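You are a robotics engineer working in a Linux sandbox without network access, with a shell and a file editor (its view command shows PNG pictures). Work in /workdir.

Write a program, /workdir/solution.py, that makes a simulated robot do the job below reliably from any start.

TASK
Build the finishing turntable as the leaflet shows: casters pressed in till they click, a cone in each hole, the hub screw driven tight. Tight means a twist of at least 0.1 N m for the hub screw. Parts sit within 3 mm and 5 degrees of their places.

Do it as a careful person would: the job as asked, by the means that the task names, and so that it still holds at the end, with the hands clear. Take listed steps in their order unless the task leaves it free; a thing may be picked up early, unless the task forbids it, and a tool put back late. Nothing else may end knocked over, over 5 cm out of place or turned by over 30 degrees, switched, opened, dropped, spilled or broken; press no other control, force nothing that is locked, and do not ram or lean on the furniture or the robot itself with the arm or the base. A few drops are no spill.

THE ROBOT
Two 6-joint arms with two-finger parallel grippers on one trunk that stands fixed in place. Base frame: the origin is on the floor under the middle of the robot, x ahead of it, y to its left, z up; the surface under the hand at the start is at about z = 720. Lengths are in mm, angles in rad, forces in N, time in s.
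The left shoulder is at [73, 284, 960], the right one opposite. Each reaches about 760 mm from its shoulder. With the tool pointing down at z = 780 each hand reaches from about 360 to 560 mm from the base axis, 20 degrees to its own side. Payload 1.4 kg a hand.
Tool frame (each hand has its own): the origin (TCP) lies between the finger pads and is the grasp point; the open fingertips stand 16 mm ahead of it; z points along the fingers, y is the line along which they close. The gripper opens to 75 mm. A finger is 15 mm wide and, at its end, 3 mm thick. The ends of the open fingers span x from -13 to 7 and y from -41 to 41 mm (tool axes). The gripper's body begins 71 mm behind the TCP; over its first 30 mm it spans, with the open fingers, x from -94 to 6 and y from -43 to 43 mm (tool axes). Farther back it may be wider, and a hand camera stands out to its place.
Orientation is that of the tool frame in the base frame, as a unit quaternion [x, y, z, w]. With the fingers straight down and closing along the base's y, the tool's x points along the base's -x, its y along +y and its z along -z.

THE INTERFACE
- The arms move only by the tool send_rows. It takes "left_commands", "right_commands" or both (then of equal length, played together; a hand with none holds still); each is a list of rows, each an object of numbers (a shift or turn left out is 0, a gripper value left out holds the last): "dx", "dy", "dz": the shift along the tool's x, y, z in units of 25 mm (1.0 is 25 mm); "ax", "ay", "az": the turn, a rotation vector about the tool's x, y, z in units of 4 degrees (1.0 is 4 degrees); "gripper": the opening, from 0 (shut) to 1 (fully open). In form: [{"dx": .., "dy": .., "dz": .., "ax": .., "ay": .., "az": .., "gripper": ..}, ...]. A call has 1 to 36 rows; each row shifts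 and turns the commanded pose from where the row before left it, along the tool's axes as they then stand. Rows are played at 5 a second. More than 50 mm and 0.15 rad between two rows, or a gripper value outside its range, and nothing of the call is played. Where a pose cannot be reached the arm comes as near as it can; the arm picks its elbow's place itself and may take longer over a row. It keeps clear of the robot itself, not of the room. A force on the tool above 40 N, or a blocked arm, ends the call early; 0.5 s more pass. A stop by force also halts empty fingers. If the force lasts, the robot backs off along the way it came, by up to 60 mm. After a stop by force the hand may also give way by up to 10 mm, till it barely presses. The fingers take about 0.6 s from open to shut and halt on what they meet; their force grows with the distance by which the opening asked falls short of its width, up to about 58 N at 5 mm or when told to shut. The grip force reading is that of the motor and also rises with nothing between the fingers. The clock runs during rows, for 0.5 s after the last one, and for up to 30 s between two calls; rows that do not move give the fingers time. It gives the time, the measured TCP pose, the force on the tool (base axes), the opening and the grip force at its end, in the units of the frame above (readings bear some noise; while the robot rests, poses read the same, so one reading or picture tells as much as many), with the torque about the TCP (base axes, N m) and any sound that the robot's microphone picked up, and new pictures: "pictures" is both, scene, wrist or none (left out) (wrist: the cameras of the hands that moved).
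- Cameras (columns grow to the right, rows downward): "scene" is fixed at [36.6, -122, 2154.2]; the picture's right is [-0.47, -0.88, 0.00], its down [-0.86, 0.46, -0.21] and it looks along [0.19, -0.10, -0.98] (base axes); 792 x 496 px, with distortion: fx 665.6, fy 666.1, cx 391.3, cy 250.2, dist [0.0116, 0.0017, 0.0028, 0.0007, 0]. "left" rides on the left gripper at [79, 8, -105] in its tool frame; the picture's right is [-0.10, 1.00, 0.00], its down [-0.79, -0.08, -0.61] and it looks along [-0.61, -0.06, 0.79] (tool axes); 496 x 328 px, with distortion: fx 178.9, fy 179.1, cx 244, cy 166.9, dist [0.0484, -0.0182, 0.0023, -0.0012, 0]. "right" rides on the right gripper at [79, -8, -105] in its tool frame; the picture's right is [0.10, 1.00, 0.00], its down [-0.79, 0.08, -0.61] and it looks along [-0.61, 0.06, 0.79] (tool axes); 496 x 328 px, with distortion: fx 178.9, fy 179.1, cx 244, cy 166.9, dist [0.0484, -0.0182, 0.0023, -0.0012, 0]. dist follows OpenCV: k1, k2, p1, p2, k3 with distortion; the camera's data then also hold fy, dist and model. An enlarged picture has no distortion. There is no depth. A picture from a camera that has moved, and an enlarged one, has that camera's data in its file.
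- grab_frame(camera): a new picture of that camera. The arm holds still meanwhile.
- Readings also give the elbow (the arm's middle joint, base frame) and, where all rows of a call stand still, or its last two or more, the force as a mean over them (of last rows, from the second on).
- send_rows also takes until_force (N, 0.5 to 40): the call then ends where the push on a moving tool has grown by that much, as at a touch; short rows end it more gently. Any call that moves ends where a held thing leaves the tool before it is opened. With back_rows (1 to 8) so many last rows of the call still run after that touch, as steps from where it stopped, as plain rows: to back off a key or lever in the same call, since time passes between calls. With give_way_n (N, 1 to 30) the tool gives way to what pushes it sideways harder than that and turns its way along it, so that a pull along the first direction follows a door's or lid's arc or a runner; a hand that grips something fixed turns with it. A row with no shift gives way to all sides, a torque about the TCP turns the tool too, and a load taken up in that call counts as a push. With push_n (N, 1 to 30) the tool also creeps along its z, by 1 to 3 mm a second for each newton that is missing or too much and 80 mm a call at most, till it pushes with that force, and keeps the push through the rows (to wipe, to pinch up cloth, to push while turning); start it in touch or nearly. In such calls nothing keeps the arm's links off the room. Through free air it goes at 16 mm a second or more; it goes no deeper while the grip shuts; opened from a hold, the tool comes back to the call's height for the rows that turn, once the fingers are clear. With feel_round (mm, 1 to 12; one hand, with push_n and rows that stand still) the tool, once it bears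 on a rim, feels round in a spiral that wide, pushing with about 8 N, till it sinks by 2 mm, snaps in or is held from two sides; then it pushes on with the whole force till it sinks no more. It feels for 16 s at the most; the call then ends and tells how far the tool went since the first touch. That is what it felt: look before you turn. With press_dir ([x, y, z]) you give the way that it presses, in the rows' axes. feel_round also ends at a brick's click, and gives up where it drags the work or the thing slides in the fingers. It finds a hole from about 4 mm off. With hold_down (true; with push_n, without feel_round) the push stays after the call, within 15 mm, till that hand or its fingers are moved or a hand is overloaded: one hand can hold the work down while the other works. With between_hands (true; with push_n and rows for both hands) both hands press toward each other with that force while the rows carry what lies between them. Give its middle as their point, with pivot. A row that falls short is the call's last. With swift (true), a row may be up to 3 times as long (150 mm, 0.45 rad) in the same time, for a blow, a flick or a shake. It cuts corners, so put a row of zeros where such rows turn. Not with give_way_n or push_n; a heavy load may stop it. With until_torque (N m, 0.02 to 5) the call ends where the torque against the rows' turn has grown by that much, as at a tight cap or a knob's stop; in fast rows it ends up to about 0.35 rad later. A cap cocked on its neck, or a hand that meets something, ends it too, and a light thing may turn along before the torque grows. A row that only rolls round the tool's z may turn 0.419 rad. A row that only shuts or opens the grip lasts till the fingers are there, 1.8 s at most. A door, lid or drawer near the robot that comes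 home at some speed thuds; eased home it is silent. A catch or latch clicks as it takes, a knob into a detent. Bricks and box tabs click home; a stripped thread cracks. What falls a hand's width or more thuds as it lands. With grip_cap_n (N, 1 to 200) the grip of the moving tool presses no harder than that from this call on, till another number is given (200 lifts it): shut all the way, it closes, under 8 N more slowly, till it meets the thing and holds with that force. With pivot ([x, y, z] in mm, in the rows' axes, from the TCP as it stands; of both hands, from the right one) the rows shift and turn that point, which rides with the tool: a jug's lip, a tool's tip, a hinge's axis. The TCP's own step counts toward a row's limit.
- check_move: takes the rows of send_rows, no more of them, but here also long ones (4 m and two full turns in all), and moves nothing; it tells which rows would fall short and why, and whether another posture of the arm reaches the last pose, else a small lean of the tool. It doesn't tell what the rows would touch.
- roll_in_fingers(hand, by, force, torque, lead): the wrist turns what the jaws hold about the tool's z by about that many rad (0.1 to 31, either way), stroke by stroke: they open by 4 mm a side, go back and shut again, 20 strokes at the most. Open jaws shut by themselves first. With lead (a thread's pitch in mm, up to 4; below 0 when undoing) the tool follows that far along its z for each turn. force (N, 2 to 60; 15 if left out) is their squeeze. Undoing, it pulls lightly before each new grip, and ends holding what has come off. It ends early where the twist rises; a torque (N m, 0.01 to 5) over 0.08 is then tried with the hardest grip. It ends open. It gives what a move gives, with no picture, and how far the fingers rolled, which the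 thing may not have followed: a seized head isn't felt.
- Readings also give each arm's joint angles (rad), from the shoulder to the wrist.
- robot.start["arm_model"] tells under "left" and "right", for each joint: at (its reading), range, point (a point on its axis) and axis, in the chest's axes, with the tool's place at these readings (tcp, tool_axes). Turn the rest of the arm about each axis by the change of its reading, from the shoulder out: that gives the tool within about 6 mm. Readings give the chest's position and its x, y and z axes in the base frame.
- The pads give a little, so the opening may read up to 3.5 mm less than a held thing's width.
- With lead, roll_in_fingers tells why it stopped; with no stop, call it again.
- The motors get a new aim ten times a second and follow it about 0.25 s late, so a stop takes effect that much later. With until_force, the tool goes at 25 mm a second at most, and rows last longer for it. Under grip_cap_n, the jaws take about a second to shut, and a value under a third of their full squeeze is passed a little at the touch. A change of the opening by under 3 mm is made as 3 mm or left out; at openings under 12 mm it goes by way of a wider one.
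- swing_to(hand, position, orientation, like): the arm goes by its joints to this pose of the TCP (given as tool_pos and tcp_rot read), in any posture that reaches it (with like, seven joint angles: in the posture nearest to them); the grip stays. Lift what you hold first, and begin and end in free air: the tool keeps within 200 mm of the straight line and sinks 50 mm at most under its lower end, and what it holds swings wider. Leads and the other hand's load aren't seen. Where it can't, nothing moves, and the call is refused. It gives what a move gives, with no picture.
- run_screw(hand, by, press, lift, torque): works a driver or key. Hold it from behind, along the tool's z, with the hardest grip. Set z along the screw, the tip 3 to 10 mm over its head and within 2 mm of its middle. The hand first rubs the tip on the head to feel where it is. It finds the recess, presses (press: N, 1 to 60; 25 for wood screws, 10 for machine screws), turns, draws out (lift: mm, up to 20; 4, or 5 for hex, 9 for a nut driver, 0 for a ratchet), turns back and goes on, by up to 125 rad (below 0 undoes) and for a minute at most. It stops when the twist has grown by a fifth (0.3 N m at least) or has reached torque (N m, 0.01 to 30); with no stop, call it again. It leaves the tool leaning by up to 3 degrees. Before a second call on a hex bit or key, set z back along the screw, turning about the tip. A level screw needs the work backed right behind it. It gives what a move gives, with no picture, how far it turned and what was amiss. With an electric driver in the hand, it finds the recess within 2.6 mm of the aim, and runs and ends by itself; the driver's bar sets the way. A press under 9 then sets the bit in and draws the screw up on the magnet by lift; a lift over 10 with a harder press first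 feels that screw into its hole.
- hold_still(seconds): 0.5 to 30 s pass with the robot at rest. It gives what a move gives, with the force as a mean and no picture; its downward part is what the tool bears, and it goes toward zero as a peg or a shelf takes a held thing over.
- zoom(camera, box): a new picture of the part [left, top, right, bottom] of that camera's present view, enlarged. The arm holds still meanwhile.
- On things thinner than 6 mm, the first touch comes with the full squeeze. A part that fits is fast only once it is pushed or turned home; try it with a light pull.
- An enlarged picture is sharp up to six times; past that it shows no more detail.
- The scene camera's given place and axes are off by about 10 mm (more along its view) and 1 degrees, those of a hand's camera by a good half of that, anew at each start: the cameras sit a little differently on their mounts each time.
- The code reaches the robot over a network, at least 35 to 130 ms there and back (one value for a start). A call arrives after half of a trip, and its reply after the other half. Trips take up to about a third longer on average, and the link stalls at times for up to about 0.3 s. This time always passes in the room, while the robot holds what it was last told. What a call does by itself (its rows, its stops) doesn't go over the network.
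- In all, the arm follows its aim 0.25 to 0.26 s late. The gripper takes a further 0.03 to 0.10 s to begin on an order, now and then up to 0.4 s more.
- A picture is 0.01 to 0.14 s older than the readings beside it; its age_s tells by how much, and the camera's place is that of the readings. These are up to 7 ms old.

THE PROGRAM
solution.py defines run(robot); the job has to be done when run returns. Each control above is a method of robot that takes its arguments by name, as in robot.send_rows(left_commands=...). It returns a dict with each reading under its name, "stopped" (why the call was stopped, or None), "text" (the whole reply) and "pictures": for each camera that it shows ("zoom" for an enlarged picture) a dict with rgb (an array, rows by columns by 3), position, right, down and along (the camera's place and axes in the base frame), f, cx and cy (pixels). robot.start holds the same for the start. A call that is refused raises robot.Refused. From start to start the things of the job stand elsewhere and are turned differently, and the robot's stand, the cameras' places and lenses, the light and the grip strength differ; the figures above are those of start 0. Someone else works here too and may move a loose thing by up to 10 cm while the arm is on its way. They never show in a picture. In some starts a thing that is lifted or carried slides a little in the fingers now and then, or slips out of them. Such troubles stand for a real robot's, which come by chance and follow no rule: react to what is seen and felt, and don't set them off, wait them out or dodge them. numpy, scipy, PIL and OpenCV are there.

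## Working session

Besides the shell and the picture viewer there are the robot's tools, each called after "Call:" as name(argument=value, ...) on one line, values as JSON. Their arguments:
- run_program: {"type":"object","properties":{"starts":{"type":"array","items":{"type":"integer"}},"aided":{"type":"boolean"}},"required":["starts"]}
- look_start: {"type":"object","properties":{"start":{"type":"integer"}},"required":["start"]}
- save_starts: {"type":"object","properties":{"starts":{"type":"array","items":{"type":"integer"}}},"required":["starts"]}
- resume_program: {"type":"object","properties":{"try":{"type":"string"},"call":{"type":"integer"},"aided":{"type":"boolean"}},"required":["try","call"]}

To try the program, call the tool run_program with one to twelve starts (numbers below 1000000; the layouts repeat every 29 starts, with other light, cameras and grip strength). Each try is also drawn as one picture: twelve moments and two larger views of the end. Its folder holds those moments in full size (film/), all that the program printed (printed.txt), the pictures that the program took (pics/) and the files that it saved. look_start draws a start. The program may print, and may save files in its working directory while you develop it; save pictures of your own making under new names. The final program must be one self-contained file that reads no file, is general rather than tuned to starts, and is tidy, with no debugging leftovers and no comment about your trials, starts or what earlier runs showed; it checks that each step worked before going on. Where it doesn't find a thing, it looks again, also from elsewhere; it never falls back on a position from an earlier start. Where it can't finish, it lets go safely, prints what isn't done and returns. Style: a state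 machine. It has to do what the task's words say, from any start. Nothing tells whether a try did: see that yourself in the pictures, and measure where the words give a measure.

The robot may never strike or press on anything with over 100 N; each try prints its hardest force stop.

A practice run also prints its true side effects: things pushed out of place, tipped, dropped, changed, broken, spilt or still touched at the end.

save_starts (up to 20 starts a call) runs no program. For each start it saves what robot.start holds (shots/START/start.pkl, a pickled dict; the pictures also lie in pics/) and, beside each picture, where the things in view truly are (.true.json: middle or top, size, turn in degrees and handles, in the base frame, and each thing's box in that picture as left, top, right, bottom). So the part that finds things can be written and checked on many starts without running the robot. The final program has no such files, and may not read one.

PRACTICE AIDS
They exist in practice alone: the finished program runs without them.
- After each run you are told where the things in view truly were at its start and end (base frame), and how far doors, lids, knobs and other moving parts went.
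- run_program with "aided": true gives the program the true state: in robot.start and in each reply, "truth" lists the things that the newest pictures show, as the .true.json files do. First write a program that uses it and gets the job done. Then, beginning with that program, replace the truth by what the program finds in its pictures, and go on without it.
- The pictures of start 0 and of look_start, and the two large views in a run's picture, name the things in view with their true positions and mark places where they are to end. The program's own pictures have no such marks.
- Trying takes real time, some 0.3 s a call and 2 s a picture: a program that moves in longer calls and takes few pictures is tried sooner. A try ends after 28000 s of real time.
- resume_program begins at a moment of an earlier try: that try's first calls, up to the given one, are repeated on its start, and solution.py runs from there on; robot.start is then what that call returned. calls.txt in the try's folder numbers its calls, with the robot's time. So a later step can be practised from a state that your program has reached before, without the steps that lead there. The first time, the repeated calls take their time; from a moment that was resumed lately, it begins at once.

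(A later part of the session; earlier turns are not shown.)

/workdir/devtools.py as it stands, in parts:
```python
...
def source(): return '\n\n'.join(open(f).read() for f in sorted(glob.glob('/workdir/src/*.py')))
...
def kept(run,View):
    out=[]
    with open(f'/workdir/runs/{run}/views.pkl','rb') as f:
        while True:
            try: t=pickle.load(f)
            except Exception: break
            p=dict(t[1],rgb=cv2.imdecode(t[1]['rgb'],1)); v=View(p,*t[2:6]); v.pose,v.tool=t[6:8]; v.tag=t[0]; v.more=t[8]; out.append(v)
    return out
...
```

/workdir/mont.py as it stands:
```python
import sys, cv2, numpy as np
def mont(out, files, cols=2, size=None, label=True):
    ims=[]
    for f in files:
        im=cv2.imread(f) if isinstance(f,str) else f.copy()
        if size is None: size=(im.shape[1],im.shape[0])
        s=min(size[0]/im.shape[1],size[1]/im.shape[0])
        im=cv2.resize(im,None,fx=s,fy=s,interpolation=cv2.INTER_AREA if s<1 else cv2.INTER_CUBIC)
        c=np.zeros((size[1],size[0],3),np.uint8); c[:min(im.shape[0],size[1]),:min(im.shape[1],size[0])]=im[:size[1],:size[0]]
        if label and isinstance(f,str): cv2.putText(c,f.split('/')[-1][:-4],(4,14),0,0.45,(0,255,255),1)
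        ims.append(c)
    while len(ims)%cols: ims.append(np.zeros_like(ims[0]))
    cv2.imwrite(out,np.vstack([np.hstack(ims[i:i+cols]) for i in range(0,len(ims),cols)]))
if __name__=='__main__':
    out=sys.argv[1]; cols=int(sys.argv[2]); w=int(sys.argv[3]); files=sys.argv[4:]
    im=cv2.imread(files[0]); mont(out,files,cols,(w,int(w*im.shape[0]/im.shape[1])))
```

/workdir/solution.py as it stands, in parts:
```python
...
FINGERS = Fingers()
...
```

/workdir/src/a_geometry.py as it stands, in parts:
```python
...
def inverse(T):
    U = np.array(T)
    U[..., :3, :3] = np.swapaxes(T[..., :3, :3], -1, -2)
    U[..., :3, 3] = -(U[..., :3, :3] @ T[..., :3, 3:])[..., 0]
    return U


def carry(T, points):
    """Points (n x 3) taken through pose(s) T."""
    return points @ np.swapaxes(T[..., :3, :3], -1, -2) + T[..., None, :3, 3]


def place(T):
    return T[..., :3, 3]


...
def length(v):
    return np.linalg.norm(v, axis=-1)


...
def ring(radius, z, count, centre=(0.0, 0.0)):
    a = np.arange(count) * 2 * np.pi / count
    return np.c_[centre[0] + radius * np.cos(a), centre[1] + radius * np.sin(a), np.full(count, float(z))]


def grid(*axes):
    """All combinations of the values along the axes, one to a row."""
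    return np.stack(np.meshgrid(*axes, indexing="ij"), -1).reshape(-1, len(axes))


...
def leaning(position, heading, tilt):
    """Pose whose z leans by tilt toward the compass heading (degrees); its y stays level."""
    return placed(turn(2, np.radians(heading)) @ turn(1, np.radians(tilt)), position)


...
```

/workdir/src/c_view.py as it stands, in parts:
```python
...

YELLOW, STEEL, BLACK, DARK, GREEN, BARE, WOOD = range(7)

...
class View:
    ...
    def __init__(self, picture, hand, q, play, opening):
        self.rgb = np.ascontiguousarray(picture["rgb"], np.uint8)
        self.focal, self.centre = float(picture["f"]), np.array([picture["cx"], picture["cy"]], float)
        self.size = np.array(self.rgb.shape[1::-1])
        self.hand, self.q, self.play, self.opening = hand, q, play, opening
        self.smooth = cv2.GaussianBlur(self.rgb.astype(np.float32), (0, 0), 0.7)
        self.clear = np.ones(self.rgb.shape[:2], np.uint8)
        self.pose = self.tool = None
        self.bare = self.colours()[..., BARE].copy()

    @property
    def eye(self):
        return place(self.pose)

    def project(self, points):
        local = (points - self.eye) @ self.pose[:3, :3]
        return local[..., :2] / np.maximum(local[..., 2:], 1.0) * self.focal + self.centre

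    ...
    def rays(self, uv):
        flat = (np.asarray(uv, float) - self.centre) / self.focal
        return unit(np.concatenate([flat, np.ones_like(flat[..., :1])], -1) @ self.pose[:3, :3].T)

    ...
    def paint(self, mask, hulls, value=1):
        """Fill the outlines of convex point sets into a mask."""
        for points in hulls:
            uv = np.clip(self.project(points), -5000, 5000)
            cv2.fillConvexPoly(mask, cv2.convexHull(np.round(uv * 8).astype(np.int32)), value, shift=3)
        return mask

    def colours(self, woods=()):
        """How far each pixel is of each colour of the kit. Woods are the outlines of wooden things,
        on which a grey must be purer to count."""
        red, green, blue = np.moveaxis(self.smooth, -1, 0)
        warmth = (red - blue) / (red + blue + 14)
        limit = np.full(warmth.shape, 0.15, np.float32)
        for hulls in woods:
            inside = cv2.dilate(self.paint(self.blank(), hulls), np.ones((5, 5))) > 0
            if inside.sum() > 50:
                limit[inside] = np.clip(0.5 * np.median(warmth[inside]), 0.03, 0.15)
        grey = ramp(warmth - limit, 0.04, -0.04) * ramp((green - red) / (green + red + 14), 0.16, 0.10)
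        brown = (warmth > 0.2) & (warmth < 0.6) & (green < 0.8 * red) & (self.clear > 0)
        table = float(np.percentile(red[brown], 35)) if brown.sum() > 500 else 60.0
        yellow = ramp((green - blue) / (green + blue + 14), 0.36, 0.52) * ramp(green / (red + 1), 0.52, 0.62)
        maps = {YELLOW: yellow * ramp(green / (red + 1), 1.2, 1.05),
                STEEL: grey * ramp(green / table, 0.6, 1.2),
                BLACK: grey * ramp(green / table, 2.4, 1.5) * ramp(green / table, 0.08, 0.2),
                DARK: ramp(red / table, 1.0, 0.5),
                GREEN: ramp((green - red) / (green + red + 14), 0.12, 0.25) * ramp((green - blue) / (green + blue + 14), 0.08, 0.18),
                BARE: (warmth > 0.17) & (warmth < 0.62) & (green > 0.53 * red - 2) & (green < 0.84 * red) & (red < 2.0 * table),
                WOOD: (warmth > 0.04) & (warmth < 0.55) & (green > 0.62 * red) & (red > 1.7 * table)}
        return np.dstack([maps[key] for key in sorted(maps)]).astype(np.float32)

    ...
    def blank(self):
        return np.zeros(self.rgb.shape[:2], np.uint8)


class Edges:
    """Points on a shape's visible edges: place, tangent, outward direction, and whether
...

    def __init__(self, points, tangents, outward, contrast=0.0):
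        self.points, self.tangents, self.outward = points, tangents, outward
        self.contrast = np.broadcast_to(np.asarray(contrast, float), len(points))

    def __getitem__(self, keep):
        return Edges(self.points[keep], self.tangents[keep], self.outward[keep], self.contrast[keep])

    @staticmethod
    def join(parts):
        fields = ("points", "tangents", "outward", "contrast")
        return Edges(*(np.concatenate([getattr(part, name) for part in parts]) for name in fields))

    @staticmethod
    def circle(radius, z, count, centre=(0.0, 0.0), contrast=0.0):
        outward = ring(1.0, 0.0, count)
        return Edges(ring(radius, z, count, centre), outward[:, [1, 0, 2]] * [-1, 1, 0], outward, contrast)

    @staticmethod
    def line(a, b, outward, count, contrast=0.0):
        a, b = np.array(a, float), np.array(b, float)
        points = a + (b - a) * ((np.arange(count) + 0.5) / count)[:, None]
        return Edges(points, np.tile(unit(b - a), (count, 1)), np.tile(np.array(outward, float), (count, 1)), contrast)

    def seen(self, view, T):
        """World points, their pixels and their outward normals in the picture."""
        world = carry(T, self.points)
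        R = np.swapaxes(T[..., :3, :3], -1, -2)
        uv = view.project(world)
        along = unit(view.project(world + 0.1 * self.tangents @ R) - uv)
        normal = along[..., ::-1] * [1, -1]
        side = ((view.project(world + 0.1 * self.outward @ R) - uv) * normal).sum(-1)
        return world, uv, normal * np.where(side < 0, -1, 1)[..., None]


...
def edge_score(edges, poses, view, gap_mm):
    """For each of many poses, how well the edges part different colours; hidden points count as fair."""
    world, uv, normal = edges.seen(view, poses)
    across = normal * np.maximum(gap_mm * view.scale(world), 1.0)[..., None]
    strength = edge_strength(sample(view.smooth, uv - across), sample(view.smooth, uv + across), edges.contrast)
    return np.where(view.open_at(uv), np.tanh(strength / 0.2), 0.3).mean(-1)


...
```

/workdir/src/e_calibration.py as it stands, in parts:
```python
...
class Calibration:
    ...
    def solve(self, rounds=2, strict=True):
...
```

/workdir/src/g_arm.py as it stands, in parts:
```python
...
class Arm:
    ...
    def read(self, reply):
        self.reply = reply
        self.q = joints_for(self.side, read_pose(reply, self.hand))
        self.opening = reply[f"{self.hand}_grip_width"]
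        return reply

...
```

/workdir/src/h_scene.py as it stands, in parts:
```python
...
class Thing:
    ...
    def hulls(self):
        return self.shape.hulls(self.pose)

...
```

View /workdir/view/a.png

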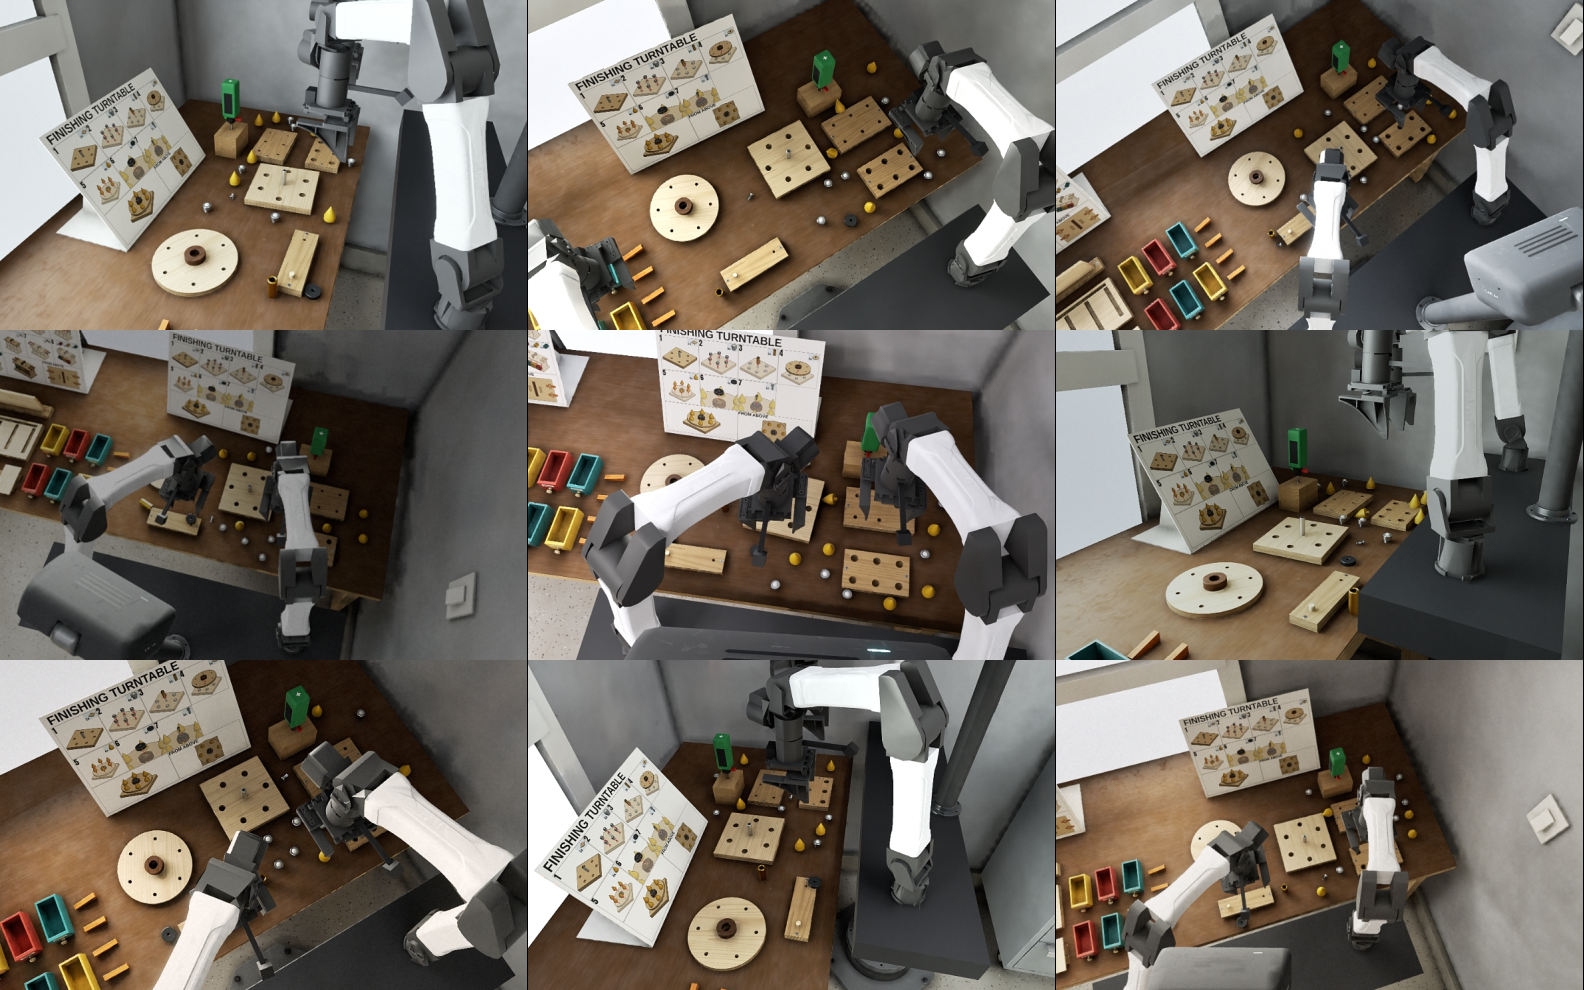

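```bash
cd /workdir && python - <<'E'
from devtools import *
exec(source())
ims=[]
for run in ('010_start2','010_start9','010_start14'):
    for v in kept(run,View):
        if v.tag=='driver': ims.append(np.ascontiguousarray(v.rgb[...,::-1]))
print(len(ims)); mont('view/a.png',ims[:12],4,(420,274))
E
cat exp/e6.py | head -30
```

```text
14
def go(robot):
    w=setup(robot); cal=w.cal; a=w.arms['right']; B=cal.spots[w.spot['base']]
    K=place(cal.spots[w.spot['kt']]) if 'kt' in w.spot else np.array([520,-400,720.])
    # driver views
    c=K+[100,0,90]
    for dy,p,x,y,z in ((0,25,-70,0,230),(-50,25,-40,110,230),(45,25,-40,-100,230),(0,45,-110,0,150),(-35,45,-90,90,150)):
        T=hand_pose(K+[x,y,z],dy,p)
        if joint_room(a.joints(T))<0.03: print('skip',dy,p); continue
        goto(a,T); keep('driver',a.look(c,130))
    jmove(a,park(a))
    rng=np.random.default_rng(1)
    az=np.degrees(np.arctan2(B[1,3]+300,B[0,3]-60))
    first=True
    for trial in range(7):
        ang=rng.uniform(0,6.28); P=place(B)+[45*np.cos(ang),45*np.sin(ang),0]
        for _ in range(50):
            T=hand_pose([P[0],P[1],830],az+rng.uniform(-70,70),rng.uniform(0,40))
            if min(joint_room(a.joints(T)),joint_room(a.joints(raised(T,70))))>0.1: break
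        goto(a,raised(T,70),20); e=step_between(a.pose,raised(T,70)); print('transit',e[3:],(a.order-a.q)*1e3)
        q0=a.q; a.move(T,25); qt=a.joints(T)
        print(' descent',step_between(a.pose,T)[3:],'moved',(qt-q0)*1e3,'gap',(a.order-a.q)*1e3)
        for it in range(4):
            dq=qt+cal.slack('right')*a.play-a.q; gap=a.order-a.q; q0=a.q
            same=gap*np.sign(dq)>0.5*a.LAG
            order=np.where(abs(dq)<0.0007,a.order,np.where(same,a.order+dq,qt+np.sign(dq)*(0.9*a.LAG+cal.slack('right'))))
            d=order-a.order; a.send([a.order+0.7*d,order])
            print('  fix',step_between(a.pose,T)[3:],'want',dq*1e3,'got',(a.q-q0)*1e3,'gap',(a.order-a.q)*1e3)
        a.move(raised(T,70))
    # touches
    u=unit(shoulder(-1)[:2]-place(B)[:2]); ang=np.arctan2(u[1],u[0])-np.arctan2(B[1,0],B[0,0]); ang=np.round((ang-np.pi/6)/(np.pi/3))*np.pi/3+np.pi/6
```

View /workdir/view/a.png

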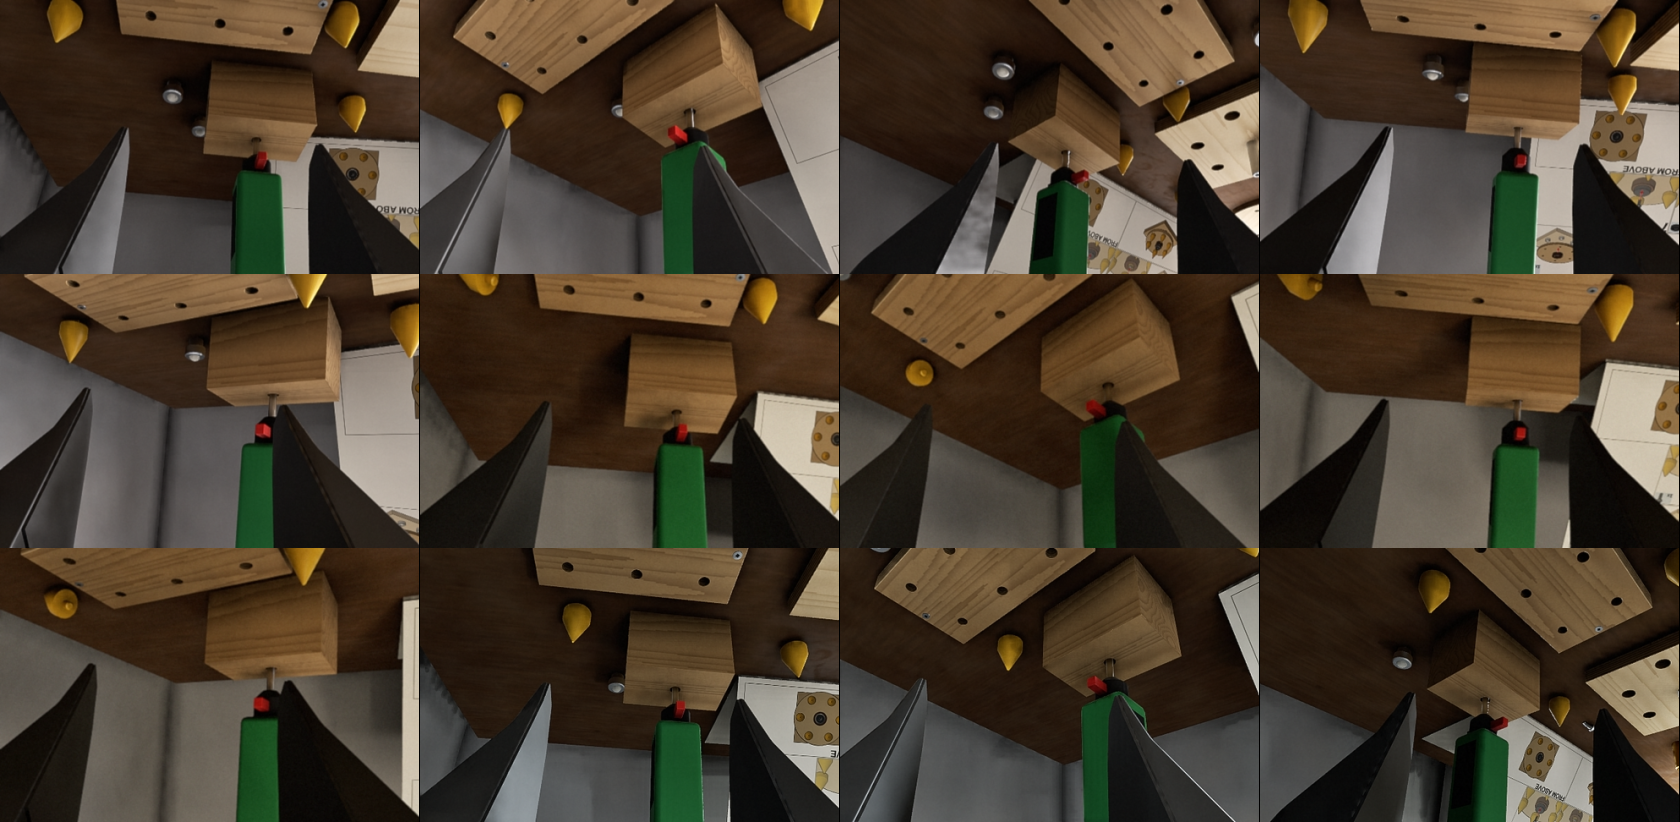

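```bash
cd /workdir && python - <<'E'
s=open('/workdir/src/c_view.py').read()
s=s.replace('''    def seen(self, view, T):
        """World points''','''    @staticmethod
    def box(low, high, eye, outline_only=False):
        """The edges of a box that are seen from the eye."""
        corners, parts = np.array([low, high], float), []
        for along, a, b in grid(range(3), range(2), range(2)):
            i, j = (along + 1) % 3, (along + 2) % 3
            ends, outward = corners.copy(), np.zeros(3)
            ends[:, [i, j]], outward[[i, j]] = (corners[a, i], corners[b, j]), (2 * a - 1, 2 * b - 1)
            faces = (outward * (eye - ends[0]) > 0).sum()
            if faces == 1 or faces == 2 and not outline_only:
                parts.append(Edges.line(*ends, outward, int(length(ends[1] - ends[0]) / 5) + 1))
        return Edges.join(parts)

    def seen(self, view, T):
        """World points''')
s=s.replace('YELLOW, STEEL, BLACK, DARK, GREEN, BARE, WOOD = range(7)','YELLOW, STEEL, BLACK, DARK, GREEN, RED, BROWN, BARE, WOOD = range(9)')
s=s.replace('''        brown = (warmth > 0.2) & (warmth < 0.6) & (green < 0.8 * red) & (self.clear > 0)
        table = float(np.percentile(red[brown], 35)) if brown.sum() > 500 else 60.0
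''','''        brown = (warmth > 0.13) & (warmth < 0.62) & (green > 0.53 * red - 2) & (green < 0.88 * red)
        plain = brown & (warmth > 0.2) & (green < 0.8 * red)
        table = float(np.percentile(red[plain], 35)) if plain.sum() > 500 else 60.0
''')
s=s.replace('''                BARE: (warmth > 0.17) & (warmth < 0.62) & (green > 0.53 * red - 2) & (green < 0.84 * red) & (red < 2.0 * table),''','''                RED: (red > 2.8 * np.maximum(green, blue)) & (red > 0.9 * table + 10),
                BROWN: brown,
                BARE: brown & (warmth > 0.17) & (green < 0.84 * red) & (red < 2.0 * table),''')
s=s.replace('''        self.bare = self.colours()[..., BARE].copy()
''','')
open('/workdir/src/c_view.py','w').write(s)
E
cat > t5.py <<'E'
from devtools import *
exec(source())
from scipy.optimize import minimize
def find_red(views):
    A=np.zeros((3,3)); b=np.zeros(3)
    for v in views:
        ys,xs=np.nonzero(v.colours()[...,RED]); r=v.rays([xs.mean(),ys.mean()]); P=np.eye(3)-np.outer(r,r); A+=P; b+=P@v.eye
    return np.linalg.solve(A,b)
class Bx:
    def __init__(s,lo,hi,o): s.lo,s.hi,s.o=lo,hi,o
    def edges(s,v,T): return Edges.box(s.lo,s.hi,carry(inverse(T),v.eye[None])[0],s.o)
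ims=[]
for run in ('010_start2','010_start9','010_start14'):
    V=[v for v in kept(run,View) if v.tag=='driver']
    for v in V: v.clear=1-v.paint(v.blank(),FINGERS.hulls(v.tool,v.opening,1.0))
    r=find_red(V); print(run,r)
    def f(p):
        T=leaning([p[0],p[1],720],p[2],0); b=Bx([-p[3],-p[4],0],[p[3],p[4],p[5]],True)
        return -sum(edge_score(b.edges(v,T),T,v,g).mean() for v in V for g in (0.7,1.5,3))
    best=min((minimize(f,[r[0]+29,r[1],0,a,b,70],method='Nelder-Mead',options=dict(initial_simplex=np.array([r[0]+29,r[1],0,a,b,70])+np.r_[np.zeros((1,6)),np.eye(6)*4],maxfev=500)) for a,b in ((35,45),(40,50),(30,50))),key=lambda r:r.fun); p=best.x
    print(' block',p,best.fun)
    def g(d):
        T=leaning([d[0],d[1],726],d[2],0); b=Bx([-d[3],-d[4],d[5]],[d[3],d[4],240],True)
        return -sum(edge_score(b.edges(v,T),T,v,g).mean() for v in V for g in (0.7,1.5,3))
    x0=np.array([p[0],p[1],p[2],22,20,116]); d=minimize(g,x0,method='Nelder-Mead',options=dict(initial_simplex=x0+np.r_[np.zeros((1,6)),np.eye(6)*2],maxfev=500)).x; print(' body',d)
    for v in V[:4]:
        im=np.ascontiguousarray(v.rgb[...,::-1]); im=cv2.resize(im,None,fx=2,fy=2)
        T=leaning([p[0],p[1],720],p[2],0); T2=leaning([d[0],d[1],726],d[2],0)
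        for b,TT in ((Bx([-p[3],-p[4],0],[p[3],p[4],p[5]],False),T),(Bx([-d[3],-d[4],d[5]],[d[3],d[4],240],True),T2),(Bx(*DRIVER.BAR,True),T2)):
            for u in b.edges(v,TT).seen(v,TT)[1]: cv2.circle(im,tuple(np.rint(u*2+.5).astype(int)),1,(255,255,0),-1)
        for u in v.project(carry(T2,np.r_[ring(14,87,24),ring(3.4,65,8),ring(3.4,87,8)])): cv2.circle(im,tuple(np.rint(u*2+.5).astype(int)),1,(255,0,255),-1)
        c=(v.project(place(T)+[0,0,90])*2).astype(int); im=cv2.getRectSubPix(im,(420,520),(float(c[0]),float(c[1]))); ims.append(im)
mont('view/a.png',ims[:8],4,(420,520))
E
python t5.py
```

```text
010_start2 [ 575.44 -106.52  828.  ]
 block [ 598.95 -107.03    0.46   35.01   52.5    70.27] -11.534922300231319
 body [ 598.19 -106.18    6.58   18.74   19.58  113.63]
010_start9 [ 675.85 -304.46  828.24]
 block [ 699.89 -305.12   -0.07   35.06   52.51   70.42] -9.806510694071465
 body [ 701.3  -304.5     0.51   21.67   19.72  114.24]
010_start14 [ 564.6  -149.45  829.61]
 block [ 590.9  -150.01    0.87   35.06   52.69   70.97] -11.938193366083983
 body [ 594.46 -149.6    -0.12   23.25   19.52  114.52]
```

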